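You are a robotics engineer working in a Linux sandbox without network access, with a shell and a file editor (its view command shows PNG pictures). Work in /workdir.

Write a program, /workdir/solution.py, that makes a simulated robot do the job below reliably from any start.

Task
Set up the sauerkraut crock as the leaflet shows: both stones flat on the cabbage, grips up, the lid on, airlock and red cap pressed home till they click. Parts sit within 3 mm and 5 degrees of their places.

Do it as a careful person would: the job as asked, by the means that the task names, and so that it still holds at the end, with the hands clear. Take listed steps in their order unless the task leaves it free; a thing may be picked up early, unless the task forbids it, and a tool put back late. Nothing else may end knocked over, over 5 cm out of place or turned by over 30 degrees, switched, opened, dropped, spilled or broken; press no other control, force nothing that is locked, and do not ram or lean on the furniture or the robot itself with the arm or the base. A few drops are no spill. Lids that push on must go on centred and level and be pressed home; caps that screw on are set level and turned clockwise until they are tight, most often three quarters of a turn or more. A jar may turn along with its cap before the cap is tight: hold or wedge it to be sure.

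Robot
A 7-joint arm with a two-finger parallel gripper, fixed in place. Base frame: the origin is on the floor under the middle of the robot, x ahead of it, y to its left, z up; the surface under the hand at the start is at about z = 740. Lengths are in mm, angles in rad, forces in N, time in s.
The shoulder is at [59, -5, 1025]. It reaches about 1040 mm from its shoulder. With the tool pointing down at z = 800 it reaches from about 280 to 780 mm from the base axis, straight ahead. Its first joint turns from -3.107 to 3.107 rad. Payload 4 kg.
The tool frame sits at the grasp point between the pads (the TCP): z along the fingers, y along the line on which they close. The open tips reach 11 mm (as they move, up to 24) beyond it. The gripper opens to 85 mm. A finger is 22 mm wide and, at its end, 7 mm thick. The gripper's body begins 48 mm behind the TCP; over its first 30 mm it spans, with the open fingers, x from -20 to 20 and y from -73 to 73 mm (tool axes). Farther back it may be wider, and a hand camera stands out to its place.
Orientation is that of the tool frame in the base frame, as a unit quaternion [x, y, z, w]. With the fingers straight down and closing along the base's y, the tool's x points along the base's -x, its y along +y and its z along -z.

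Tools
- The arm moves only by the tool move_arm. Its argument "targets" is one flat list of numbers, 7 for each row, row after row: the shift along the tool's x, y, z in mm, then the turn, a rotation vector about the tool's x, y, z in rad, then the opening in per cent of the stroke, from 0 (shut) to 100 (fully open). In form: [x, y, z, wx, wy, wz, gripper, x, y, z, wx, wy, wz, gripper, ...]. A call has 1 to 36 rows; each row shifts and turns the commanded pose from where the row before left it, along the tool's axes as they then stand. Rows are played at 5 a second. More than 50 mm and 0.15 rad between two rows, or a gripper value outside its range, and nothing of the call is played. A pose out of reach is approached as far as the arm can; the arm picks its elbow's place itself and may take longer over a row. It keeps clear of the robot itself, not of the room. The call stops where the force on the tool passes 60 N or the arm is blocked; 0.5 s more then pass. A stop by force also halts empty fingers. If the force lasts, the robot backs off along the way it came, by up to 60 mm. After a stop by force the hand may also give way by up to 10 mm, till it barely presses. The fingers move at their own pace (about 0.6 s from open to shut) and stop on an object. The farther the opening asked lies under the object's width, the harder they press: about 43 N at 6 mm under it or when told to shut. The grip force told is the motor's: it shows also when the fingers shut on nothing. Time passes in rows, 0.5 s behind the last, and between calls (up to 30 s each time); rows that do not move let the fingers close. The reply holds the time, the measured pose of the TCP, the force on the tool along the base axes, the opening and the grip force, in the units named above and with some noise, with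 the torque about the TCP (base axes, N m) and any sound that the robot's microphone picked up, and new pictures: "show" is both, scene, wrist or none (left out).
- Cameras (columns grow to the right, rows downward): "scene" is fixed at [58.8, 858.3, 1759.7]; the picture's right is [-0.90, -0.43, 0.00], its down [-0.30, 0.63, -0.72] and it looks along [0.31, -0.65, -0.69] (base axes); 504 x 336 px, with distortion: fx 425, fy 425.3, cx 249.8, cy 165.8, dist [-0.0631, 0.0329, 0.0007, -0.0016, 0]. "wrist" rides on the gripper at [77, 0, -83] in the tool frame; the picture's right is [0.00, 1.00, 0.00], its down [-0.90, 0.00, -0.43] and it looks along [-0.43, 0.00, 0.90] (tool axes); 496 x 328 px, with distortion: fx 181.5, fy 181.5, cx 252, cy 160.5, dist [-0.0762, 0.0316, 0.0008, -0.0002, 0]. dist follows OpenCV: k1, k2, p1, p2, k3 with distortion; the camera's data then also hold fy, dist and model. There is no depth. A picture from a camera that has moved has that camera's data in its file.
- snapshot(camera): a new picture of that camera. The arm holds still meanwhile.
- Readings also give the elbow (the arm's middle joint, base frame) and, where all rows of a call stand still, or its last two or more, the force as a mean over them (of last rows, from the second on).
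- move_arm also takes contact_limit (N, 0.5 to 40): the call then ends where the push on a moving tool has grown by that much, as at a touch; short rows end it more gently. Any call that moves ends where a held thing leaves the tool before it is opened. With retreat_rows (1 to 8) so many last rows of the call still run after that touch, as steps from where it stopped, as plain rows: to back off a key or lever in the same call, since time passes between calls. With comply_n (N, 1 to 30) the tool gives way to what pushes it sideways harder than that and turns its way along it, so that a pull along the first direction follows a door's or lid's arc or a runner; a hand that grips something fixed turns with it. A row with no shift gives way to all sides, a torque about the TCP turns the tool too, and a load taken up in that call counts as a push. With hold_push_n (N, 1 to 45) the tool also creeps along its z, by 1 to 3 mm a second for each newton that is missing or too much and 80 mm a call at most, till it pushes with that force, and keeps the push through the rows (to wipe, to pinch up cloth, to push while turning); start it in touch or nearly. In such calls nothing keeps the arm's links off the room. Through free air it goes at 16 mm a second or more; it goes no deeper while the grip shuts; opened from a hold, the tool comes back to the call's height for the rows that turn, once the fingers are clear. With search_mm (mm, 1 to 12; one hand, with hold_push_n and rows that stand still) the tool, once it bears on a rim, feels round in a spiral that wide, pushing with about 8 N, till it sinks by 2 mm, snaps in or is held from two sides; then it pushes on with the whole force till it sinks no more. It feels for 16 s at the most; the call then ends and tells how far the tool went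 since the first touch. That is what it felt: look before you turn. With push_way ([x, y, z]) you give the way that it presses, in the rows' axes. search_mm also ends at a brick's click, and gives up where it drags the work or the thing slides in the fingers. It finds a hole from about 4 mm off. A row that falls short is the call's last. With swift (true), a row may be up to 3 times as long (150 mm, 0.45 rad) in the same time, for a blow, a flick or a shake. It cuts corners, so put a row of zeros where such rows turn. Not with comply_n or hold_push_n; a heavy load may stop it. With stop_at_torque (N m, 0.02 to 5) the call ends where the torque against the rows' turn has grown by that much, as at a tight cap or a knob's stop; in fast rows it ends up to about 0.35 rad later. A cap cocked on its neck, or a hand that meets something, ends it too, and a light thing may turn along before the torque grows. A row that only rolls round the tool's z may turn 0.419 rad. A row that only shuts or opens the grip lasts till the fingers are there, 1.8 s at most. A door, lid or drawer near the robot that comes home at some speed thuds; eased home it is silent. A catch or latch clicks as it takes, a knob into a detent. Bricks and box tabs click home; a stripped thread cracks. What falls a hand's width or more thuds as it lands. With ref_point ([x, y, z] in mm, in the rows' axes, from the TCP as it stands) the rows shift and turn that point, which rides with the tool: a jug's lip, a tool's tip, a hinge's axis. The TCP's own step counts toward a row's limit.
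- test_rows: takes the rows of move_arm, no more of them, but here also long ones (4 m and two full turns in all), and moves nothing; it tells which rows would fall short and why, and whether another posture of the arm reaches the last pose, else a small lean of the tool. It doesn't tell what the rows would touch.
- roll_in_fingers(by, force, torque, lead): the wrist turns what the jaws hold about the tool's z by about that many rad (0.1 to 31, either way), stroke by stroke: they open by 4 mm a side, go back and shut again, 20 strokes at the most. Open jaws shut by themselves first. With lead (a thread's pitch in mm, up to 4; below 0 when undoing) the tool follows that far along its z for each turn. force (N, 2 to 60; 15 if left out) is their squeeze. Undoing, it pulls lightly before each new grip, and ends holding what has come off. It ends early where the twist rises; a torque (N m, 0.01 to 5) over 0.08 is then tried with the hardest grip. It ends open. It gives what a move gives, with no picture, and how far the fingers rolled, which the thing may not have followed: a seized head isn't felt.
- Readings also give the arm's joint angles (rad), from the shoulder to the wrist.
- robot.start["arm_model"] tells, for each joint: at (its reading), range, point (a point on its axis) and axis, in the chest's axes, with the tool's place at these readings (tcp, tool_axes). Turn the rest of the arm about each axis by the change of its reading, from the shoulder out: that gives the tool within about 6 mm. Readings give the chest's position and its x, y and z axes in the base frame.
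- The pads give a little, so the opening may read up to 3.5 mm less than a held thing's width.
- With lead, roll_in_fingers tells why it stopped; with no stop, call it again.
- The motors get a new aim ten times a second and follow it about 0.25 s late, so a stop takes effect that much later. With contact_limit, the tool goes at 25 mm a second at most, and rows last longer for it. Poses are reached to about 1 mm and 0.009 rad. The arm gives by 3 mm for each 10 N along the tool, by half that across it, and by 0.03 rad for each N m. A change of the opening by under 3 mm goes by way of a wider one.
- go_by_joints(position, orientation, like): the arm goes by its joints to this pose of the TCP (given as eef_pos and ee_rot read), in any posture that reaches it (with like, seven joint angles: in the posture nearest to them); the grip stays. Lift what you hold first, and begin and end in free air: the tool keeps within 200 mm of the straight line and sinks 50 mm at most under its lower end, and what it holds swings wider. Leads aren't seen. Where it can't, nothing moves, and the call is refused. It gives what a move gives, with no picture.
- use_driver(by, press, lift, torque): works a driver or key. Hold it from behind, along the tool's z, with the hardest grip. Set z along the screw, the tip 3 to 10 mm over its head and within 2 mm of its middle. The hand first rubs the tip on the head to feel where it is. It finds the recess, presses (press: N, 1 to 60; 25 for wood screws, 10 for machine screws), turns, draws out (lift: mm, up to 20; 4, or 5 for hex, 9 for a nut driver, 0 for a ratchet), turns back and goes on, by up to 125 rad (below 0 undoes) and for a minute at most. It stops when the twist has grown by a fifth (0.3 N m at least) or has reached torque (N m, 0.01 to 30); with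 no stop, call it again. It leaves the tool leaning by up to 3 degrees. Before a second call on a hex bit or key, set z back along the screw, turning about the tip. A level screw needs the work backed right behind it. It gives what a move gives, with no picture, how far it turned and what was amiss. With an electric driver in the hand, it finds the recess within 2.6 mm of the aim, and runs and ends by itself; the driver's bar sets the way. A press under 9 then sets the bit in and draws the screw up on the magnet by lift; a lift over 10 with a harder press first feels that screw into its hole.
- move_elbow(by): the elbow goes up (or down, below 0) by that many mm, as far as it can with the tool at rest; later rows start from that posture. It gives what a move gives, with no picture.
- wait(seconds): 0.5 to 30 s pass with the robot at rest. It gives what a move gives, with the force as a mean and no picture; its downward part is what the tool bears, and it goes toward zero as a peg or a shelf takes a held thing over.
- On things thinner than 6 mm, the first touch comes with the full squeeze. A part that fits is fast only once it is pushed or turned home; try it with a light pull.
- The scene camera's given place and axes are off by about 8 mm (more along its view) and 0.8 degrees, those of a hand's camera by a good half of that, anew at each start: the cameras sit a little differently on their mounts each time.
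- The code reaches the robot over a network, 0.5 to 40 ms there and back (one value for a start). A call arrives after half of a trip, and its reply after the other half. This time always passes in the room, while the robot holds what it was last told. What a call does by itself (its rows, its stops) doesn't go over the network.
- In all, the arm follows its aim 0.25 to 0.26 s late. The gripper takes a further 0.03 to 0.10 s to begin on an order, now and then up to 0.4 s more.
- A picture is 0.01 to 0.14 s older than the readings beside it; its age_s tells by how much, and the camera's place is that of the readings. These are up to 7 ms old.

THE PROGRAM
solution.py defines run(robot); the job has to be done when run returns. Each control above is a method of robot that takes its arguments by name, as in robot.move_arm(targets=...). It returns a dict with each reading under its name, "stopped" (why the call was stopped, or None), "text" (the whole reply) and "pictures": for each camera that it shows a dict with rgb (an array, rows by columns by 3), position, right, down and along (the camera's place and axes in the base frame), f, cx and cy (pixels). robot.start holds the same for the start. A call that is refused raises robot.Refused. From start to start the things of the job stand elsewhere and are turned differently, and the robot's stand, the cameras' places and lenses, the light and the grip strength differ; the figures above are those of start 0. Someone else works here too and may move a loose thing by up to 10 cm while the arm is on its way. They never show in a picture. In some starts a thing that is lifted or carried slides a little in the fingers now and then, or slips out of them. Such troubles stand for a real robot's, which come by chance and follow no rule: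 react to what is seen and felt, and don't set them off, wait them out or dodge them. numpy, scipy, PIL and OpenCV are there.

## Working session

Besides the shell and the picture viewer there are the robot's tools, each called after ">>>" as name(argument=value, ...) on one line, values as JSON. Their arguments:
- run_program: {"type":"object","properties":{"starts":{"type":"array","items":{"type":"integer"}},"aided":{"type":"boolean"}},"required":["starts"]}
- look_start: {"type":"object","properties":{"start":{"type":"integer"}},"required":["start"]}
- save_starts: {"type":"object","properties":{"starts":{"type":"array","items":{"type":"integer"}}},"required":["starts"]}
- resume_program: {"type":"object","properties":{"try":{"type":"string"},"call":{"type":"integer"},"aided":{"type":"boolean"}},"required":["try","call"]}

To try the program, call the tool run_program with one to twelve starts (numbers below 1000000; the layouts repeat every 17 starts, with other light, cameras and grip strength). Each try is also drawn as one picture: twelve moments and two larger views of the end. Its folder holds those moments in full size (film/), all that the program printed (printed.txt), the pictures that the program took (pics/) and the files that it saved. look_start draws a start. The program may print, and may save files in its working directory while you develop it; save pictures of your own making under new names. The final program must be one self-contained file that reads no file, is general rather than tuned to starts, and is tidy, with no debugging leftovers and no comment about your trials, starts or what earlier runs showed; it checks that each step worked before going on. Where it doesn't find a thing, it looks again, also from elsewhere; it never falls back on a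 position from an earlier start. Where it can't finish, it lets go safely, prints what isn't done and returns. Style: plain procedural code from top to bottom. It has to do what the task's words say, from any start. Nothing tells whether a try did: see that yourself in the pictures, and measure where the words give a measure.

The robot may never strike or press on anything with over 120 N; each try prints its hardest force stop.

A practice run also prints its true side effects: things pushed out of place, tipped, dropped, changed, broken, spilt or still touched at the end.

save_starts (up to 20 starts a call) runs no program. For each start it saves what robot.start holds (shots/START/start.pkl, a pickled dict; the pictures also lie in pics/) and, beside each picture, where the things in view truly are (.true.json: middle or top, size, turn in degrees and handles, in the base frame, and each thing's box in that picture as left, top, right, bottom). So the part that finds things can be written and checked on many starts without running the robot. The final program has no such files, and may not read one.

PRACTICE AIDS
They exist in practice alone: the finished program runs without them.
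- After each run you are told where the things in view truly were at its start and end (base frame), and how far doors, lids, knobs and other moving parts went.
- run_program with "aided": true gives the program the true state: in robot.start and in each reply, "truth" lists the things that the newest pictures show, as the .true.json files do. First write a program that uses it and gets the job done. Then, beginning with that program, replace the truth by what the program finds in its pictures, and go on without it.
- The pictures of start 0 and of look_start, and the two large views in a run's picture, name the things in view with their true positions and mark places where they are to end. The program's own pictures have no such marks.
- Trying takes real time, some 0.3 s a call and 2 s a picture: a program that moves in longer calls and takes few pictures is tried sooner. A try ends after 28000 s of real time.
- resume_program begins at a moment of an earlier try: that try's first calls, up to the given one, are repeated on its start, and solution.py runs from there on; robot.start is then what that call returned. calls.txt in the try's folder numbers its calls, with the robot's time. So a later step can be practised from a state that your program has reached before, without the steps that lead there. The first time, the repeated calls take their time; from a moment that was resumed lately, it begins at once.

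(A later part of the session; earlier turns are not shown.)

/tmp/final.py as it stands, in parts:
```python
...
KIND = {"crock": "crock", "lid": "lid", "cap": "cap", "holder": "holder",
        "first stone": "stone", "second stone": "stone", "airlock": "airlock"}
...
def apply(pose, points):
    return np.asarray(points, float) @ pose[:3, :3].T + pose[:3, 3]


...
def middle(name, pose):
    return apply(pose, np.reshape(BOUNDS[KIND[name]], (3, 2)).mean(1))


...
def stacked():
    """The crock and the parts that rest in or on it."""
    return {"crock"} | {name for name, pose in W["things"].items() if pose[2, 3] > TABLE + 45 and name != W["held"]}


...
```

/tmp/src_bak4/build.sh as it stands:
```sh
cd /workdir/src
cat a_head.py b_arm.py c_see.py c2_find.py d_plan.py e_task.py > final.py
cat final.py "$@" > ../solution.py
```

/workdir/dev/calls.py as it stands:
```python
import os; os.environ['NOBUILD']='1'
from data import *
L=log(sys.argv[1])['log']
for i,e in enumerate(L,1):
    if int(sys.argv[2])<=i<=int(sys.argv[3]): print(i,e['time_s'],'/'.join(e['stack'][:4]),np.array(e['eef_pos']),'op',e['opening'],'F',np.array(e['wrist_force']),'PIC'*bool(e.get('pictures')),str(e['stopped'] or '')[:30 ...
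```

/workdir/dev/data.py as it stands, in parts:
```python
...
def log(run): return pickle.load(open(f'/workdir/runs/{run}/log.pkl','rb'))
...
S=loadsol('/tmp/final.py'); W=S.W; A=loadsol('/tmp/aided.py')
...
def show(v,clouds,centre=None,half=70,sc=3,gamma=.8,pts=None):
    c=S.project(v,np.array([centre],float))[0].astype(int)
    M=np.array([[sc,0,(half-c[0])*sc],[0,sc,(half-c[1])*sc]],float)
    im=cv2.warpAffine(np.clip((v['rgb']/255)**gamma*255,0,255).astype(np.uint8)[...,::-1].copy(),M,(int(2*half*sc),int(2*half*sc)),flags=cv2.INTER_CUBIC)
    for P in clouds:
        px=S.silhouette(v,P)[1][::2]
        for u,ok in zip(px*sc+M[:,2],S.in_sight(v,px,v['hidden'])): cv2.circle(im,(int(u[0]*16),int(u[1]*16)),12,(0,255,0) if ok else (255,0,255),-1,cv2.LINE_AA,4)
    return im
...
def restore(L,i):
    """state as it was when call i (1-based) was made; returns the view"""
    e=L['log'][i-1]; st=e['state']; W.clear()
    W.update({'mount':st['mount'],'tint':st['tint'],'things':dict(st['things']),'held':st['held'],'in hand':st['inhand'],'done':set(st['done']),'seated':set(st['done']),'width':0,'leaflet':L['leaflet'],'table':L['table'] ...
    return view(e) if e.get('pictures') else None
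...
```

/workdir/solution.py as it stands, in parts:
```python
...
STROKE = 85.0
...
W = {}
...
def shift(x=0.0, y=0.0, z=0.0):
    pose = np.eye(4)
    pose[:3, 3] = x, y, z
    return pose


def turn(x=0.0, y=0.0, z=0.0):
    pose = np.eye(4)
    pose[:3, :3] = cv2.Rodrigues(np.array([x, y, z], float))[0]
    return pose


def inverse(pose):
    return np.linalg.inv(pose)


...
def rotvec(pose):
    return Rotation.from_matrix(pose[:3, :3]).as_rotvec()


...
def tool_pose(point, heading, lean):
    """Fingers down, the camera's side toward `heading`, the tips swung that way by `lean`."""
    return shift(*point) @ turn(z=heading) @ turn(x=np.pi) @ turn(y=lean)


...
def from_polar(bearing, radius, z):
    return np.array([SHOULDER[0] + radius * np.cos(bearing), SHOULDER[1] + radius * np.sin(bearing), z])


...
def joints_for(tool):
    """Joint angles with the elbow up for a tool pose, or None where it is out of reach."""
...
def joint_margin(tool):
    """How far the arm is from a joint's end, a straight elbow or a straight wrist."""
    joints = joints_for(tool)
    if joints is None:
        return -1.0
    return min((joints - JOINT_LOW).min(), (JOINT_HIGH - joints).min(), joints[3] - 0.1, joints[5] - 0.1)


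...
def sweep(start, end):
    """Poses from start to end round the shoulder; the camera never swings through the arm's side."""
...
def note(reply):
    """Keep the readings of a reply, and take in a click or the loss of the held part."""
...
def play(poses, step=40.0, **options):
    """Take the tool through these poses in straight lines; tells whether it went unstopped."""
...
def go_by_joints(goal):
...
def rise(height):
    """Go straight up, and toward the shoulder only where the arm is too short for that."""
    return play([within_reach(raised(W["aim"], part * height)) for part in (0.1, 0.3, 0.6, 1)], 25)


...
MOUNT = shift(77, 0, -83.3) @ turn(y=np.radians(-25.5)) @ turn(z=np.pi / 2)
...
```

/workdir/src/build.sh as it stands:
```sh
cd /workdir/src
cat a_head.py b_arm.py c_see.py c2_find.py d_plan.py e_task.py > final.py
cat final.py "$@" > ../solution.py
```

```bash
cd /workdir/dev; head -30 ../runs/025_start81/calls.txt | cut -c1-220; python3 - <<'EOF'
import os; os.environ['NOBUILD']='1'
from data import *
np.set_printoptions(precision=2)
L=log('025_start81'); s=L['start']; print(s['eef_pos'],s['ee_rot'],s['joint angles'],s['elbow'])
for i,e in enumerate(L['log'][:12],1): print(i,e['time_s'],e['stack'][:3],e['eef_pos'],np.array(e['joint angles']),e['elbow'],e['text'][:0])
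for r in sorted(glob.glob('/workdir/runs/02[235]_*/log.pkl')):
    run=r.split('/')[-2]; L=log(run); g=[e for e in L['log'] if e['fn']=='go_by_joints' and e['stack'][1]=='survey']
    print(run[9:],int(run[9:])%17,np.array(L['start']['joint angles']),np.array(g[0]['joint angles']) if g else 'REFUSED')
EOF
```

```text
1 0.7 s move_arm
2 2.1 s move_arm
3 2.9 s move_arm
4 4.1 s wait
5 5.4 s move_arm
6 6.7 s wait
7 7.5 s move_arm
8 8.7 s wait
9 9.8 s move_arm
10 11.1 s wait
11 11.9 s move_arm
12 13.1 s wait
13 14.4 s move_arm
14 15.7 s wait
15 16.6 s move_arm
16 17.9 s wait
17 19.2 s move_arm
18 20.4 s wait
19 21.2 s move_arm
20 22.4 s wait
21 23.8 s move_arm
22 25.0 s wait
23 25.8 s move_arm
24 27.0 s wait
25 28.4 s move_arm
26 29.6 s wait
27 30.4 s move_arm
28 31.6 s wait
29 32.8 s move_arm
30 34.0 s wait
[-8.3, 376.1, 1077.6] [0.0, 1.0, 0.0, 0.0] [1.672, 0.176, -0.093, 1.562, 0.016, 1.403, 1.377] [60.3, 71.4, 1437.7]
1 0.7 ['fingers', 'survey', 'run'] [-8.3, 376.1, 1077.7] [ 1.67  0.18 -0.09  1.56  0.02  1.4   1.38] [60.3, 71.4, 1437.7] 
2 2.1 ['play', 'rise', 'survey'] [-8.1, 376.0, 1090.5] [ 1.67  0.17 -0.09  1.53  0.02  1.44  1.38] [59.9, 72.9, 1438.8] 
3 2.9 ['play', 'travel', 'overlook'] [-7.7, 377.1, 1090.2] [ 1.67  0.17 -0.09  1.52  0.02  1.45  1.38] [58.2, 71.3, 1438.6] 
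4 4.1 ['play', 'travel', 'overlook'] [-7.8, 377.0, 1090.3] [ 1.67  0.17 -0.09  1.52  0.02  1.45  1.38] [58.2, 71.3, 1438.6] 
5 5.4 ['play', 'rise', 'travel'] [-7.8, 377.0, 1090.3] [ 1.67  0.17 -0.09  1.52  0.02  1.45  1.38] [58.2, 71.3, 1438.6] 
6 6.7 ['play', 'rise', 'travel'] [-7.8, 377.0, 1090.3] [ 1.67  0.17 -0.09  1.52  0.02  1.45  1.38] [58.2, 71.3, 1438.6] 
7 7.5 ['play', 'travel', 'overlook'] [-7.8, 377.0, 1090.3] [ 1.67  0.17 -0.09  1.52  0.02  1.45  1.38] [58.2, 71.3, 1438.6] 
8 8.7 ['play', 'travel', 'overlook'] [-7.8, 377.0, 1090.3] [ 1.67  0.17 -0.09  1.52  0.02  1.45  1.38] [58.2, 71.3, 1438.6] 
9 9.8 ['play', 'rise', 'travel'] [-7.8, 377.0, 1090.3] [ 1.67  0.17 -0.09  1.52  0.02  1.45  1.38] [58.2, 71.3, 1438.6] 
10 11.1 ['play', 'rise', 'travel'] [-7.8, 377.0, 1090.3] [ 1.67  0.17 -0.09  1.52  0.02  1.45  1.38] [58.2, 71.3, 1438.6] 
11 11.9 ['play', 'travel', 'overlook'] [-7.8, 377.0, 1090.3] [ 1.67  0.17 -0.09  1.52  0.02  1.45  1.38] [58.2, 71.3, 1438.6] 
12 13.1 ['play', 'travel', 'overlook'] [-7.8, 377.0, 1090.3] [ 1.67  0.17 -0.09  1.52  0.02  1.45  1.38] [58.2, 71.3, 1438.6] 
51 0 [-0.    0.49  0.67  1.38 -0.3   1.37 -2.47] [-0.13  0.19  0.02  1.55 -0.01  1.11  0.01]
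52 1 [-0.17  0.24  0.51  1.45 -0.12  1.49 -2.46] [-0.36  0.18  0.02  1.55 -0.01  1.1   0.01]
53 2 [-0.07  0.23  0.41  1.53 -0.09  1.4  -2.66] [-0.04  0.19 -0.06  1.55  0.01  1.11 -0.01]
54 3 [-0.02  0.27 -0.62  1.36  0.15  1.56  2.55] [-0.01  0.19 -0.04  1.55  0.01  1.1  -0.01]
55 4 [0.8  0.16 0.   1.59 0.   1.39 2.35] [ 0.16  0.18  0.01  1.55 -0.    1.1   0.01]
57 6 [-0.57  0.19  0.2   1.44 -0.04  1.51 -2.38] [-0.36  0.19 -0.04  1.54  0.01  1.11 -0.01]
58 7 [-0.17  0.41  0.61  1.3  -0.24  1.5  -2.39] [ 0.16  0.19 -0.04  1.55  0.01  1.1  -0.  ]
60 9 [-0.09  0.48  0.64  1.35 -0.29  1.4  -2.42] [ 0.26  0.19 -0.06  1.55  0.01  1.1  -0.01]
61 10 [-0.74  0.58 -1.5   1.38  0.58  1.69  2.48] [ 0.35  0.19 -0.04  1.55  0.01  1.11 -0.01]
62 11 [ 1.05  0.29 -0.05  1.46  0.02  1.39  2.04] [ 1.13  0.19  0.06  1.55 -0.02  1.1   0.02]
64 13 [ 1.64  0.41 -0.18  1.43  0.07  1.31  1.32] REFUSED
65 14 [ 0.31  0.46  0.79  1.42 -0.33  1.39 -2.65] [-0.24  0.19  0.02  1.55 -0.    1.1   0.  ]
66 15 [-2.44 -0.72 -1.42  1.55 -0.71  1.69 -2.18] [ 0.73  0.19 -0.06  1.55  0.02  1.11 -0.01]
67 16 [-1.09  0.08  0.04  1.59 -0.    1.47 -2.01] [-0.43  0.19 -0.04  1.55  0.01  1.1  -0.  ]
68 0 [ 0.    0.49  0.71  1.34 -0.32  1.43 -2.45] [-0.23  0.19  0.06  1.55 -0.02  1.11  0.02]
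69 1 [-0.95  0.29  0.01  1.55 -0.    1.31 -2.19] [-0.16  0.19 -0.04  1.55  0.01  1.1  -0.  ]
70 2 [-0.23  0.2   0.5   1.39 -0.09  1.58 -2.42] [ 0.23  0.19 -0.02  1.55 -0.    1.1   0.01]
71 3 [ 0.3   0.49  0.73  1.38 -0.33  1.39 -2.71] [ 0.    0.18  0.02  1.56 -0.01  1.1   0.01]
72 4 [ 0.67  0.24 -0.04  1.33  0.01  1.58  2.44] [-0.09  0.19  0.02  1.55 -0.    1.1   0.01]
73 5 [-0.55  0.46 -1.08  1.52  0.41  1.41  2.58] [ 0.16  0.19 -0.04  1.55  0.01  1.1  -0.01]
74 6 [ 0.08  0.21  0.35  1.45 -0.07  1.49 -2.88] [-0.06  0.19 -0.04  1.55  0.01  1.11 -0.01]
75 7 [-0.61  0.47 -1.28  1.45  0.45  1.55  2.5 ] [ 0.17  0.19 -0.07  1.54  0.02  1.11 -0.01]
76 8 [ 1.13  0.08 -0.02  1.54  0.    1.52  2.  ] [ 0.96  0.19  0.03  1.55 -0.01  1.1   0.02]
77 9 [-0.77  0.67 -1.59  1.47  0.67  1.67  2.39] [ 0.28  0.19 -0.03  1.55  0.    1.11 -0.  ]
78 10 [ 0.78  0.58  1.65  1.37 -0.59  1.78 -2.4 ] [ 0.23  0.18  0.06  1.55 -0.02  1.1   0.01]
79 11 [ 1.57  0.15 -0.02  1.56  0.    1.43  1.55] [ 1.16  0.19 -0.02  1.55  0.    1.11  0.  ]
80 12 [ 1.3   0.29  0.21  1.39 -0.06  1.47  2.05] [ 0.69  0.19 -0.01  1.55  0.    1.1   0.  ]
81 13 [ 1.67  0.18 -0.09  1.56  0.02  1.4   1.38] REFUSED
82 14 [ 0.03  0.31 -0.65  1.56  0.19  1.33  2.44] [-0.05  0.19 -0.01  1.55 -0.01  1.1   0.01]
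83 15 [ 0.32  0.43 -0.37  1.26  0.15  1.48  2.47] [ 0.73  0.19 -0.07  1.55  0.01  1.1  -0.01]
84 16 [-0.81  0.62 -1.55  1.42  0.62  1.68  2.48] [-0.45  0.19 -0.03  1.55  0.01  1.11  0.  ]
85 0 [ 0.79  0.65  1.57  1.66 -0.65  1.5  -2.31] [ 0.47  0.19  0.04  1.55 -0.01  1.1   0.01]
86 1 [-0.35  0.45  0.44  1.2  -0.19  1.53 -2.38] [-0.39  0.19 -0.04  1.55  0.01  1.1  -0.  ]
87 2 [-0.63  0.39 -1.08  1.5   0.34  1.46  2.68] [ 0.26  0.19 -0.04  1.54  0.01  1.11 -0.  ]
88 3 [-0.97  0.3   0.01  1.58 -0.    1.26 -2.17] [-0.3   0.19  0.    1.55 -0.    1.1   0.  ]
89 4 [-0.18  0.23  0.44  1.41 -0.1   1.53 -2.52] [-0.09  0.19 -0.03  1.54  0.01  1.11 -0.01]
```

View /workdir/runs/025_start81/film.png

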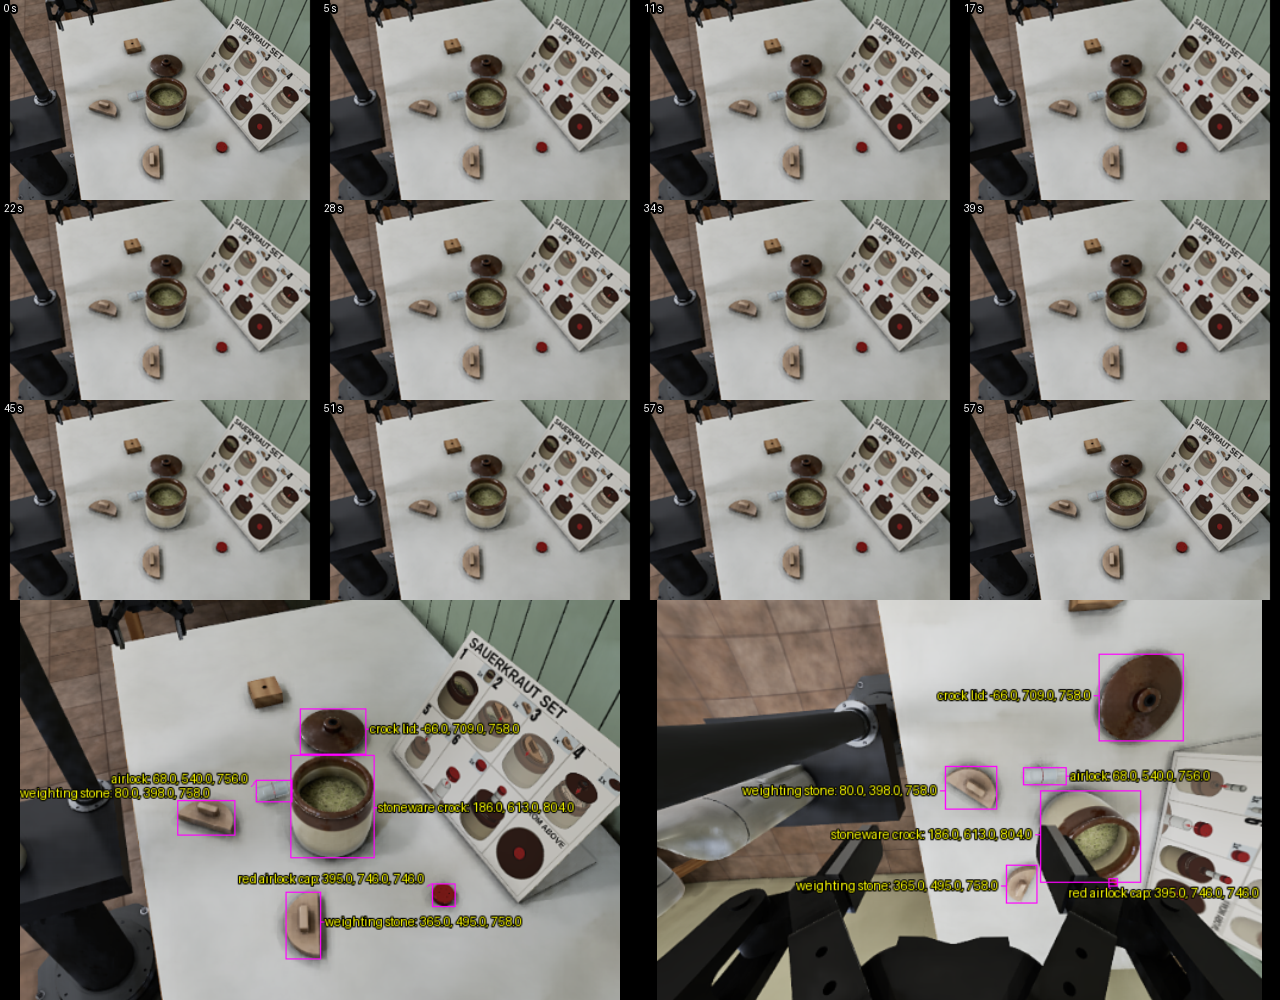

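```bash
cd /workdir/dev; python3 - <<'EOF'
import os; os.environ['NOBUILD']='1'
from data import *
np.set_printoptions(precision=2)
L=log('025_start81'); s=L['start']; print(s.keys()); print(s['text'][:1500]); print(L['log'][2]['text'][:900])
print({k:v for k,v in s['pictures']['scene'].items() if k!='rgb'})
for k,v in s['arm_model'].items(): print(k,str(v)[:600])
for run in ('022_start64',):
    L=log(run)
    for i,e in enumerate(L['log'][:10],1): print(i,e['time_s'],e['stack'][:3],e['eef_pos'],np.array(e['joint angles']),e['elbow'],[l[:150] for l in e['text'].splitlines() if 'short' in l])
import re,collections
for r in sorted(glob.glob('/workdir/runs/0[12][0-9]_*/log.pkl')):
    run=r.split('/')[-2]
    try: Lg=log(run)['log']
    except Exception: continue
    b=[(i,e['stack'][1:3],np.round(e['eef_pos']).tolist()) for i,e in enumerate(Lg,1) if "robot's body" in e.get('text','')]
    if b: print(run,int(run[9:])%17,len(b),b[:2])
EOF
ls ../shots | head -40
```

```text
dict_keys(['stopped', 'text', 'time_s', 'eef_pos', 'ee_rot', 'wrist_force', 'moment', 'opening', 'grip_force', 'joint angles', 'elbow', 'chest position', 'chest axes', 'truth', 'pictures', 'arm_model'])
time_s: 0.0
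eef_pos: [-8.3, 376.1, 1077.6]
ee_rot: [0.0, 1.0, 0.0, 0.0]
wrist_force: [0.6, -0.8, -0.1]
moment: [0.02, 0.0, 0.02]
opening: 85.3
grip_force: 0.1
joint angles: [1.672, 0.176, -0.093, 1.562, 0.016, 1.403, 1.377]
elbow: [60.3, 71.4, 1437.7]
chest position: [-0.0, 0.1, 1024.7]
chest axes: [[1.0, 0.0, 0.0], [0.0, 1.0, 0.0], [0.0, 0.0, 1.0]]
time_s: 2.9
eef_pos: [-7.7, 377.1, 1090.2]
ee_rot: [0.0, 1.0, 0.0, 0.0]
wrist_force: [-0.5, -0.4, -0.8]
moment: [-0.01, -0.05, 0.04]
opening: 85.3
grip_force: 0.0
joint angles: [1.669, 0.173, -0.094, 1.524, 0.016, 1.445, 1.379]
elbow: [58.2, 71.3, 1438.6]
out of reach, approached as far as the arm can: row 1 (row 1: the arm would meet the robot's body; short by 5.0 mm and 0.087 rad)
joints allow a turn about the tool's z of: [0.175, 0.0]
chest position: [-0.0, 0.1, 1024.7]
chest axes: [[1.0, 0.0, 0.0], [0.0, 1.0, 0.0], [0.0, 0.0, 1.0]]
{'position': array([ 747.8,  383.7, 1533.8]), 'right': array([0.34, 0.94, 0.  ]), 'down': array([ 0.71, -0.26, -0.66]), 'along': array([-0.62,  0.22, -0.75]), 'f': 425.0, 'cx': 249.8, 'cy': 165.8, 'fy': 425.3, 'dist': array([-0.06,  0.03,  0.  , -0.  ,  0.  ]), 'model': 'radial', 'age_s': 0.124}
at [1.67133, 0.17575, -0.09198, 1.56242, 0.01641, 1.40394, 1.37689]
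range [[-3.05433, 3.05433], [-2.19911, 2.19911], [-3.05433, 3.05433], [0.03491, 2.53073], [-3.05433, 3.05433], [-2.04204, 2.04204], [-3.05433, 3.05433]]
point [[60.0, 0.0, -128.4], [65.3, 0.5, 0.0], [68.0, 37.8, 207.1], [58.0, 73.2, 414.4], [12.2, 273.6, 379.9], [-8.1, 376.1, 362.3], [-8.3, 376.1, 194.9]]
axis [[0.0, 0.0, 1.0], [-0.9949, -0.1004, 0.0], [0.0176, -0.1739, -0.9846], [-0.9816, -0.19, 0.0161], [0.19, -0.9677, 0.1659], [-0.9813, -0.1927, -0.0001], [0.0, -0.0001, 1.0]]
slides [False, False, False, False, False, False, False]
tcp [-8.3, 376.1, 52.8]
tool_axes [[-1.0, 0.0, 0.0], [0.0, 1.0, 0.0001], [0.0, 0.0001, -1.0]]
1 0.8 ['fingers', 'survey', 'run'] [-27.8, 459.0, 1021.5] [ 1.64  0.41 -0.18  1.43  0.07  1.31  1.32] [53.4, 164.8, 1409.5] []
2 2.3 ['play', 'rise', 'survey'] [-27.9, 458.6, 1090.5] [ 1.63  0.38 -0.19  1.25  0.07  1.51  1.32] [56.7, 155.1, 1414.4] []
3 6.6 ['play', 'travel', 'overlook'] [32.4, 449.5, 1060.2] [ 1.4   0.03 -0.24  1.91  0.    0.7   0.  ] [64.4, 9.5, 1442.7] []
4 7.4 ['look', 'overlook', 'look_round'] [32.4, 449.4, 1059.9] [ 1.4   0.03 -0.24  1.92  0.01  0.7   0.  ] [64.4, 9.5, 1442.7] []
5 16.1 ['play', 'travel', 'overlook'] [-197.8, 369.2, 1060.7] [ 1.03  0.62 -1.79  1.89  1.    1.1  -0.91] [192.1, 196.4, 1372.4] []
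6 16.8 ['look', 'overlook', 'look_round'] [-197.8, 369.3, 1060.7] [ 1.03  0.62 -1.79  1.89  1.    1.1  -0.91] [192.1, 196.4, 1372.4] []
7 21.5 ['play', 'travel', 'overlook'] [-187.0, 569.5, 1060.2] [ 1.16  0.74 -1.44  1.69  1.37  0.9  -1.  ] [178.0, 252.0, 1339.3] []
8 22.2 ['look', 'overlook', 'look_round'] [-187.0, 569.5, 1060.2] [ 1.16  0.74 -1.44  1.69  1.37  0.9  -1.  ] [178.0, 252.0, 1339.3] []
9 26.8 ['play', 'travel', 'overlook'] [23.6, 618.5, 1059.2] [ 0.81  0.73 -1.43  1.7   1.36  0.87 -1.  ] [261.1, 194.5, 1340.9] []
10 27.5 ['look', 'overlook', 'look_round'] [23.6, 618.5, 1059.2] [ 0.81  0.73 -1.43  1.7   1.36  0.87 -1.  ] [261.1, 194.5, 1340.9] []
025_start81 13 24 [(3, ['travel', 'overlook'], [-8.0, 377.0, 1090.0]), (5, ['rise', 'travel'], [-8.0, 377.0, 1090.0])]
0
1
10
11
12
13
14
15
16
2
3
4
5
6
7
8
9
```

```bash
cd /workdir/dev; python3 - <<'EOF'
import os; os.environ['NOBUILD']='1'
from data import *
ims=[]
for run in ('025_start81','022_start64','025_start79'):
    s=log(run)['start']['pictures']
    ims.append(np.hstack([cv2.resize(np.uint8(255*(s[k]['rgb'][...,::-1]/255)**.6),(756,504)) for k in ('scene','wrist')]))
cv2.imwrite('/workdir/viz/a.png',np.vstack(ims))
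EOF
```

```text
(no output)
```

View /workdir/viz/a.png

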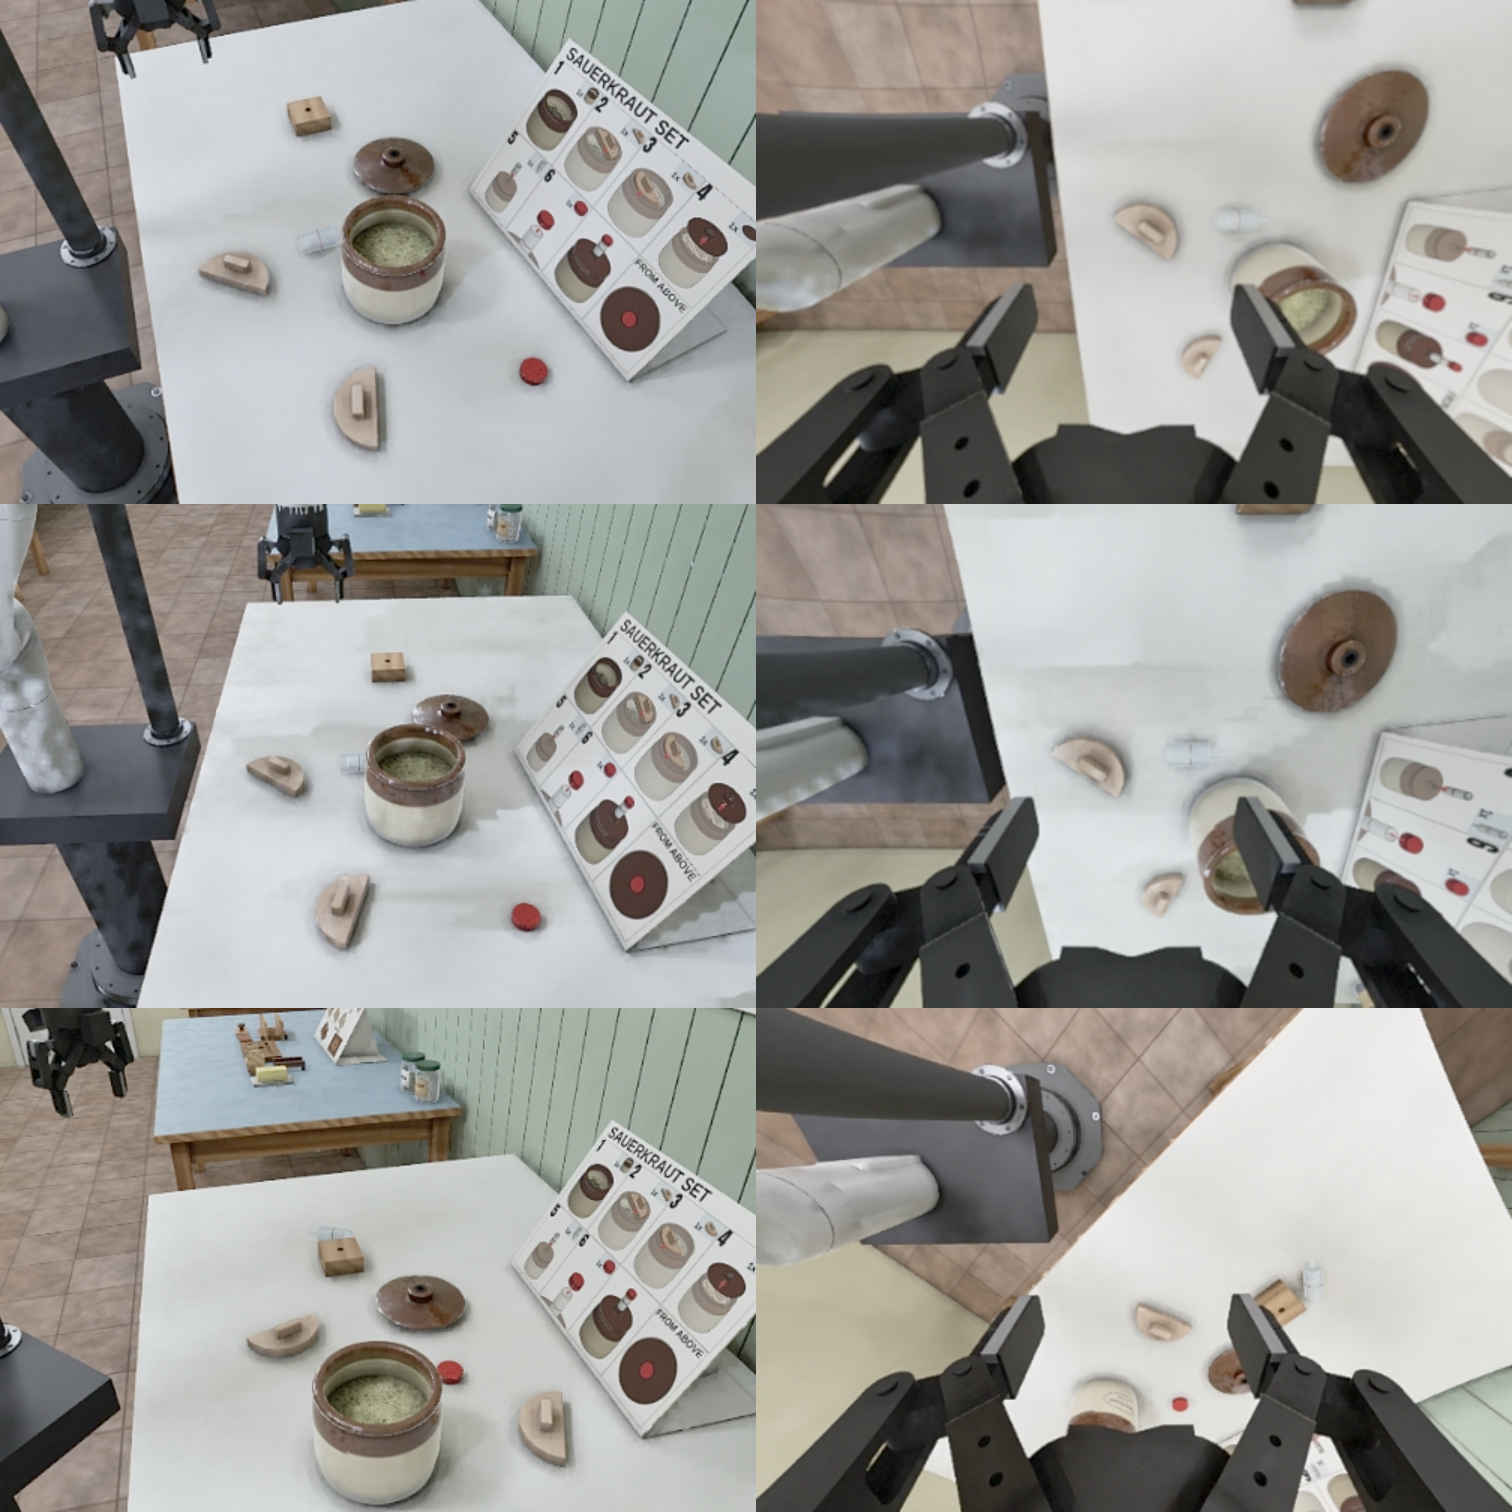

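```bash
cd /workdir; sh src/build.sh; cat >> solution.py <<'EOF'

np.set_printoptions(precision=2, suppress=True, linewidth=200)
def run(robot):
    W.update({"robot": robot, "things": {}, "leaflet": np.zeros((0, 3)), "held": None, "seated": set(), "asked": STROKE, "tint": np.ones(3), "mount": MOUNT})
    note(robot.start); W["aim"] = W["tool"]
    def test(goal):
        row = inverse(W['tool']) @ goal
        r = robot.test_rows(targets=[*row[:3, 3], *rotvec(row), 100])
        return r['text'].replace('\n', ' | ')[:170]
    def gj(goal, like=True):
        kw = dict(position=goal[:3, 3].tolist(), orientation=Rotation.from_matrix(goal[:3, :3]).as_quat().tolist())
        if like: kw['like'] = joints_for(goal).tolist()
        try:
            r = note(robot.go_by_joints(**kw)); W['aim'] = W['tool']; return 'OK %s' % np.array(r['joint angles'])
        except robot.Refused as e: return 'REFUSED ' + str(e)[:200]
    print(robot.start['eef_pos'])
    for d in ((40, 0, 0), (0, 40, 0), (-40, 0, 0), (0, -40, 0), (0, 0, 40), (0, 0, -40)): print(d, test(shift(*d) @ W['tool']))
    for a in (-0.5, 0.5): print('roll', a, test(W['tool'] @ turn(z=a)))
    rise(max(1090 - W["aim"][2, 3], 1))
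    for d in ((40, 0, 0), (0, 40, 0)): print(d, test(shift(*d) @ W['tool']))
    for b in (1.52, 1.2, 0.8):
        out = gj(tool_pose(from_polar(b, 480, 1090), b, 0.3)); print(b, out)
        if out[:2] == 'OK': break
    else:
        print('rows', play([shift(100, 30, 0) @ W['aim']]), W['tool'][:3, 3])
        print(gj(tool_pose(from_polar(0.8, 480, 1090), 0.8, 0.3)))
    for z, lean in ((1090, 0.3), (1060, 0.5), (960, 0.4), (850, 0), (850, 0.78), (780, 0)):
        for r in (380, 480, 620):
            out = []
            for b in (1.3, 1.5, 1.7, 1.9, 2.1):
                g = tool_pose(from_polar(b, r, z), b, lean)
                if joint_margin(g) < 0: out.append('  - '); continue
                poses = [W['tool']] + sweep(W['tool'], g)[::3] + [g]
                rows = [[*(inverse(p) @ q)[:3, 3], *rotvec(inverse(p) @ q), 100] for p, q in itertools.pairwise(poses)]
                t = robot.test_rows(targets=np.ravel(rows).tolist())['text']
                out.append('BODY' if 'body' in t else 'shrt' if 'short' in t and 'row ' in t else ' ok ')
            print(z, lean, r, out)
EOF
```

```text
(no output)
```

>>> run_program(starts=[81], aided=true)

```text
start 81: the program ran to its end; ended at 9 s after 88 calls; force stops 0; side effects: none; picture: runs/026_start81/film.png
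truly, at the start (base frame, mm): stoneware crock middle [186.0, 613.0, 804.0], turned -174.0 degrees; weighting stone middle [80.0, 398.0, 758.0], turned 51.0 degrees; weighting stone middle [365.0, 495.0, 758.0], turned 162.0 degrees; crock lid middle [-66.0, 709.0, 758.0], turned -81.0 degrees; airlock middle [68.0, 540.0, 756.0], turned 1.0 degrees; red airlock cap middle [395.0, 746.0, 746.0], turned 6.0 degrees
truly, at the end (base frame, mm): stoneware crock middle [186.0, 613.0, 804.0], turned -174.0 degrees; weighting stone middle [80.0, 398.0, 758.0], turned 51.0 degrees; weighting stone middle [365.0, 495.0, 758.0], turned 162.0 degrees; crock lid middle [-66.0, 709.0, 758.0], turned -81.0 degrees; airlock middle [68.0, 540.0, 756.0], turned 1.0 degrees; red airlock cap middle [395.0, 746.0, 746.0], turned 6.0 degrees
[-8.3, 376.1, 1077.6]
(40, 0, 0) would fall short: row 1 (row 1: the arm would meet the robot's body; short by 20.0 mm and 0.0 rad; another posture of the arm reaches the last pose)
(0, 40, 0) would fall short: row 1 (row 1: the arm would meet the robot's body; short by 35.0 mm and 0.0 rad; another posture of the arm reaches the last pose)
(-40, 0, 0) would fall short: row 1 (row 1: the arm would meet the robot's body; short by 40.0 mm and 0.0 rad; another posture of the arm reaches the last pose)
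(0, -40, 0) would fall short: row 1 (row 1: the arm would meet the robot's body; short by 40.0 mm and 0.0 rad; another posture of the arm reaches the last pose)
(0, 0, 40) would fall short: row 1 (row 1: the arm would meet the robot's body; short by 25.0 mm and 0.0 rad; another posture of the arm reaches the last pose)
(0, 0, -40) every row is in reach
roll -0.5 every row is in reach
roll 0.5 every row is in reach
(40, 0, 0) would fall short: row 1 (row 1: the arm would meet the robot's body; short by 10.0 mm and 0.0 rad; another posture of the arm reaches the last pose)
(0, 40, 0) would fall short: row 1 (row 1: the arm would meet the robot's body; short by 40.0 mm and 0.0 rad; another posture of the arm reaches the last pose)
1.52 REFUSED it found no way there; nothing moved
1.2 OK [ 1.19  0.19 -0.01  1.54  0.    1.11 -0.  ]
1090 0.3 380 [' ok ', ' ok ', ' ok ', ' ok ', ' ok ']
1090 0.3 480 [' ok ', ' ok ', ' ok ', ' ok ', ' ok ']
1090 0.3 620 [' ok ', ' ok ', ' ok ', ' ok ', ' ok ']
1060 0.5 380 [' ok ', ' ok ', ' ok ', 'BODY', 'BODY']
1060 0.5 480 [' ok ', ' ok ', ' ok ', ' ok ', ' ok ']
1060 0.5 620 [' ok ', ' ok ', ' ok ', ' ok ', ' ok ']
960 0.4 380 [' ok ', ' ok ', ' ok ', ' ok ', 'BODY']
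960 0.4 480 [' ok ', ' ok ', ' ok ', ' ok ', ' ok ']
960 0.4 620 [' ok ', ' ok ', ' ok ', ' ok ', ' ok ']
850 0 380 [' ok ', ' ok ', ' ok ', ' ok ', ' ok ']
850 0 480 [' ok ', ' ok ', ' ok ', ' ok ', ' ok ']
850 0 620 [' ok ', ' ok ', ' ok ', ' ok ', ' ok ']
850 0.78 380 ['  - ', '  - ', '  - ', '  - ', '  - ']
850 0.78 480 ['  - ', '  - ', '  - ', '  - ', '  - ']
850 0.78 620 ['  - ', '  - ', '  - ', '  - ', '  - ']
780 0 380 [' ok ', ' ok ', ' ok ', ' ok ', ' ok ']
780 0 480 [' ok ', ' ok ', ' ok ', ' ok ', ' ok ']
780 0 620 [' ok ', ' ok ', ' ok ', ' ok ', ' ok ']
```

```bash
cd /workdir/dev; cat > sh3.py <<'EOF'
import os; os.environ['NOBUILD']='1'
from data import *
ims=[]
for a in sys.argv[1:]:
    run,i,n=a.split(':'); n={'1':'first stone','2':'second stone'}.get(n,n); L=log(run); v=restore(L,int(i)); p=W['things'][n]
    ims.append(show(v,[S.apply(p,o[0]) for o in (S.SEATED if n in S.stacked() else S.OUTLINES)[S.KIND[n]]],S.middle(n,p),half=80,sc=2.5))
cv2.imwrite('/workdir/viz/a.png',np.vstack([np.hstack(ims[k:k+3]) for k in range(0,len(ims),3)]))
EOF
python3 sh3.py 025_start79:43:1 025_start79:46:1 025_start79:52:2 025_start80:59:1 025_start80:61:1 025_start80:56:2; python3 calls.py 025_start79 40 56 | cut -c1-100;  python3 calls.py 025_start80 52 64 | cut -c1-100
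```

```text
40 84.9 play/rise/let_go/move [560.6 263.5 930.9] op 25.1 F [ 0.1  0.  -0.1]  
41 87.4 play/travel/overlook/search [535.6 274.7 947.4] op 25.1 F [-0.4  0.1  0.3]  
42 88.5 fingers/overlook/search/set_in_place [536.2 275.  947.6] op 85.0 F [ 0.  -0.3  0.3]  
43 89.2 look/overlook/search/set_in_place [536.2 274.9 947.5] op 85.0 F [-0.6  0.9  0.5] PIC 
44 93.7 play/travel/overlook/search [ 372.   304.  1060.5] op 85.0 F [ 0.3 -0.6 -0.2]  
45 94.9 play/travel/overlook/search [ 372.3  303.9 1059.9] op 85.0 F [ 0.  -0.9  0.9]  
46 95.6 look/overlook/search/set_in_place [ 372.3  303.9 1060. ] op 85.0 F [ 0.5  0.5 -0.4] PIC 
47 100.4 play/travel/overlook/search [ 480.9  120.4 1060.2] op 85.0 F [ 1.   0.  -0.3]  
48 101.6 play/travel/overlook/search [ 480.8  120.9 1059.9] op 85.0 F [-0.2 -0.6 -0.1]  
49 102.3 look/overlook/search/set_in_place [ 480.8  120.9 1059.9] op 85.0 F [-0.7  0.2 -0.3] PIC 
50 103.7 fingers/approach/pick/move [ 480.7  120.9 1059.9] op 39.6 F [ 0.  -0.1 -0.3]  
51 109.4 play/travel/approach/pick [725.5 444.2 857.3] op 39.6 F [0.4 0.  0.4]  
52 110.2 look/approach/pick/move [725.3 444.2 857.4] op 39.6 F [ 0.9 -0.2  0.2] PIC 
53 111.2 fingers/approach/pick/move [725.4 444.2 857.5] op 67.7 F [-0.1 -0.3  0.8]  
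54 114.2 play/travel/approach/pick [718.3 440.1 855. ] op 67.7 F [-0.2 -0.4 -0.3]  
55 114.9 look/approach/pick/move [718.4 440.  855.2] op 67.7 F [-0.2 -0.1  0.3] PIC 
56 115.8 fingers/approach/pick/move [718.5 440.  855.2] op 67.7 F [-0.3 -0.3  0.4]  
52 122.6 fingers/let_go/move/set_in_place [541.6 442.5 861.7] op 25.7 F [-0.4 -0.4 -0.4]  
53 124.2 play/rise/let_go/move [542.4 443.9 930.6] op 25.7 F [0.1 0.2 0.3]  
54 125.5 play/rise/let_go/move [542.5 443.6 930.1] op 25.7 F [-0.5  0.4  0.7]  
55 131.0 play/travel/overlook/search [516.1 398.6 947.5] op 25.7 F [-0.9 -0.6 -0.9]  
56 132.1 fingers/overlook/search/set_in_place [516.3 398.4 947.7] op 85.1 F [-1.  -0.8  1. ]  
57 132.9 look/overlook/search/set_in_place [516.3 398.4 947.6] op 85.1 F [ 0.1  0.  -1.1] PIC 
58 133.8 play/travel/overlook/search [516.  399.9 947.8] op 85.1 F [-0.3 -0.6  0.5]  
59 134.5 look/overlook/search/set_in_place [515.9 399.9 947.6] op 85.1 F [ 0.1 -0.6  0.5] PIC 
60 139.1 play/travel/overlook/search [ 339.3  408.6 1060.7] op 85.1 F [-0.1  0.1  0. ]  
61 139.8 look/overlook/search/set_in_place [ 339.6  408.9 1061. ] op 85.1 F [-0.7 -0.6  0.1] PIC 
62 144.8 play/travel/overlook/search [ 501.   225.8 1059.9] op 85.1 F [ 0.5  0.9 -0.9]  
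63 146.1 play/travel/overlook/search [ 501.   225.8 1059.9] op 85.1 F [-0.4  0.3  0.3]  
64 146.8 look/overlook/search/set_in_place [ 501.   225.8 1059.9] op 85.1 F [ 0.3 -0.3 -0.5] PIC Traceback (most recent call last):
  File "/workdir/dev/sh3.py", line 6, in <module>
    ims.append(show(v,[S.apply(p,o[0]) for o in (S.SEATED if n in S.stacked() else S.OUTLINES)[S.KIND[n]]],S.middle(n,p),half=80,sc=2.5))
               ~~~~^^^^^^^^^^^^^^^^^^^^^^^^^^^^^^^^^^^^^^^^^^^^^^^^^^^^^^^^^^^^^^^^^^^^^^^^^^^^^^^^^^^^^^^^^^^^^^^^^^^^^^^^^^^^^^^^^^^^^
  File "/workdir/dev/data.py", line 26, in show
    c=S.project(v,np.array([centre],float))[0].astype(int)
      ~~~~~~~~~^^^^^^^^^^^^^^^^^^^^^^^^^^^^
  File "/tmp/final.py", line 434, in project
    local = apply(inverse(view["tool"] @ W["mount"]), points)
                          ~~~~^^^^^^^^
TypeError: 'NoneType' object is not subscriptable
```

View /workdir/viz/a.png

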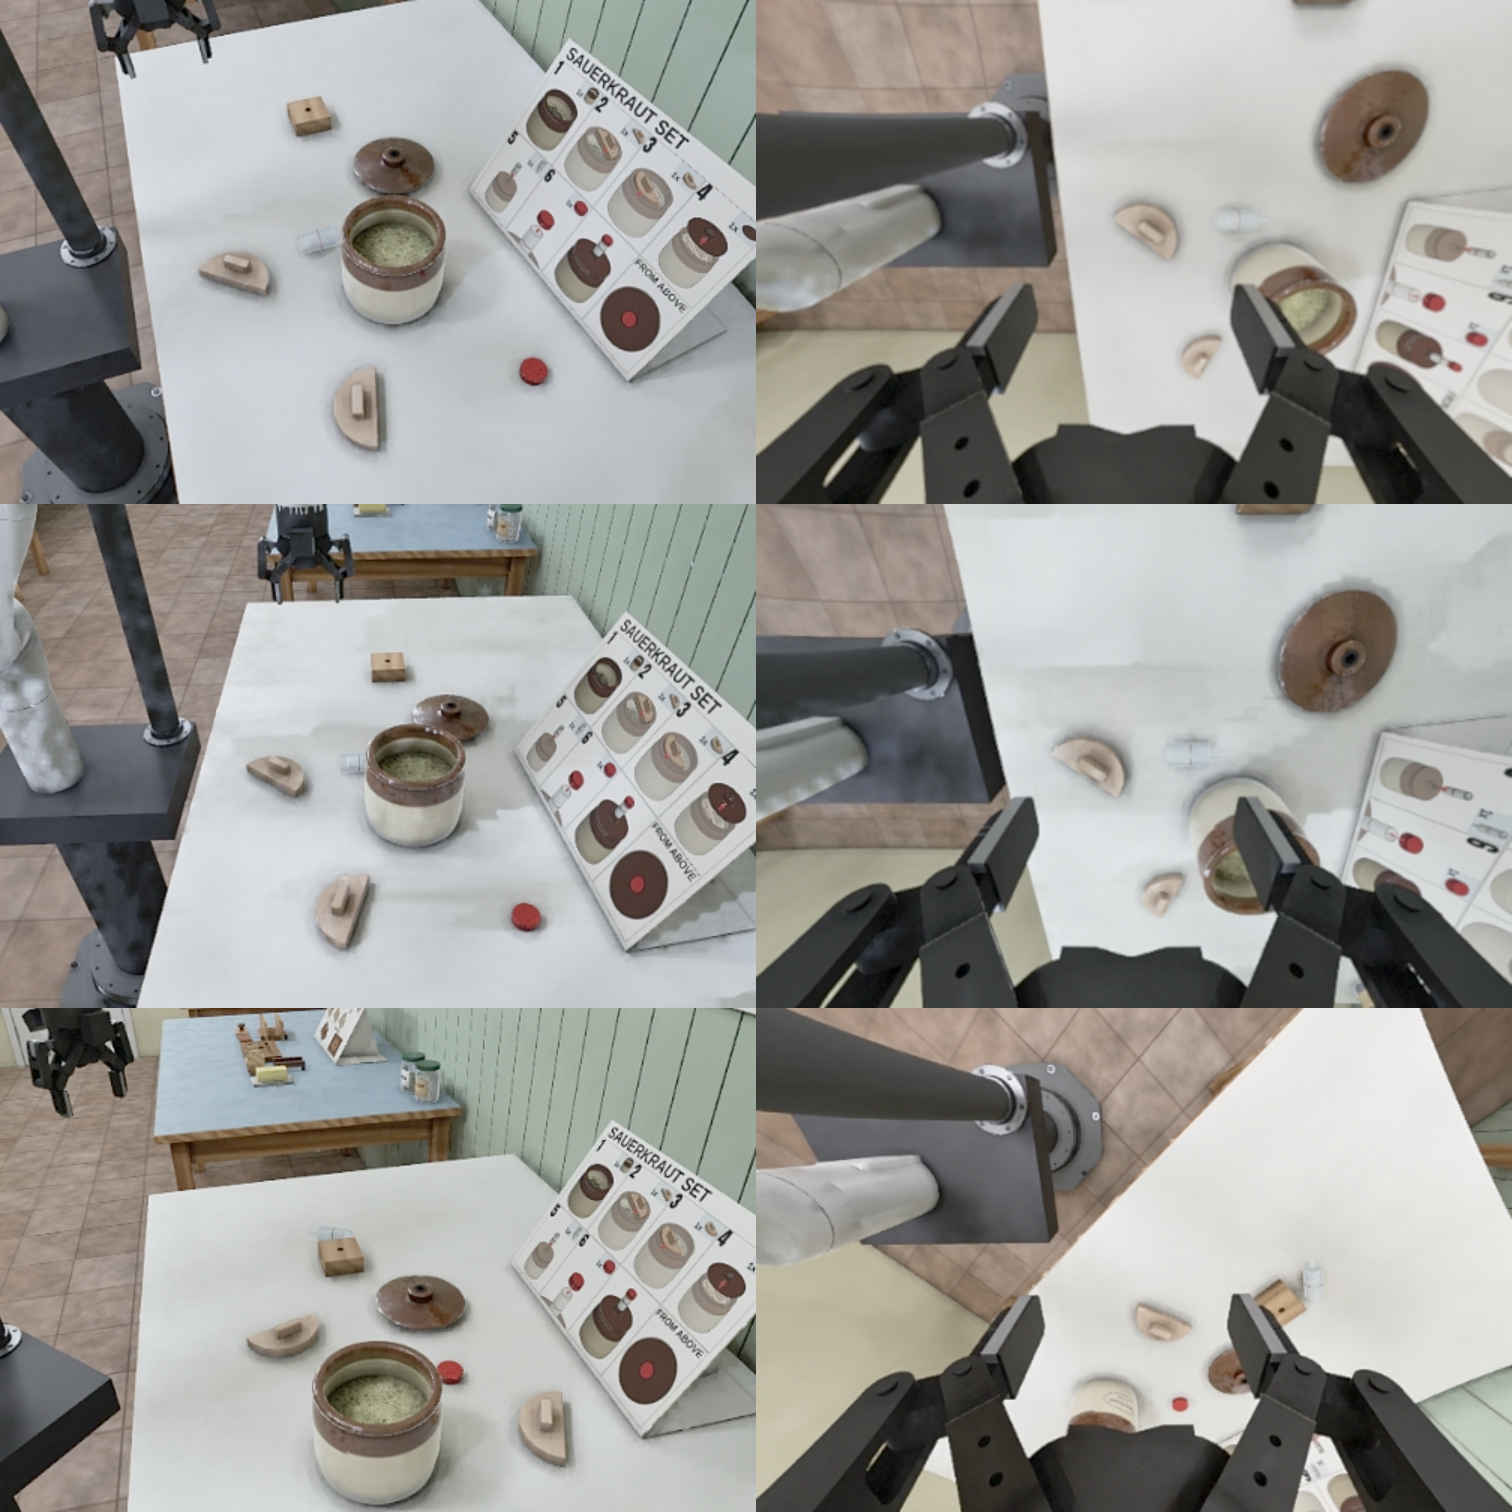

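```bash
cd /workdir/dev; python3 sh3.py 025_start79:43:1 025_start79:46:1 025_start79:52:2 025_start80:59:1 025_start80:61:1 025_start80:57:2 && echo drawn
```

```text
drawn
```

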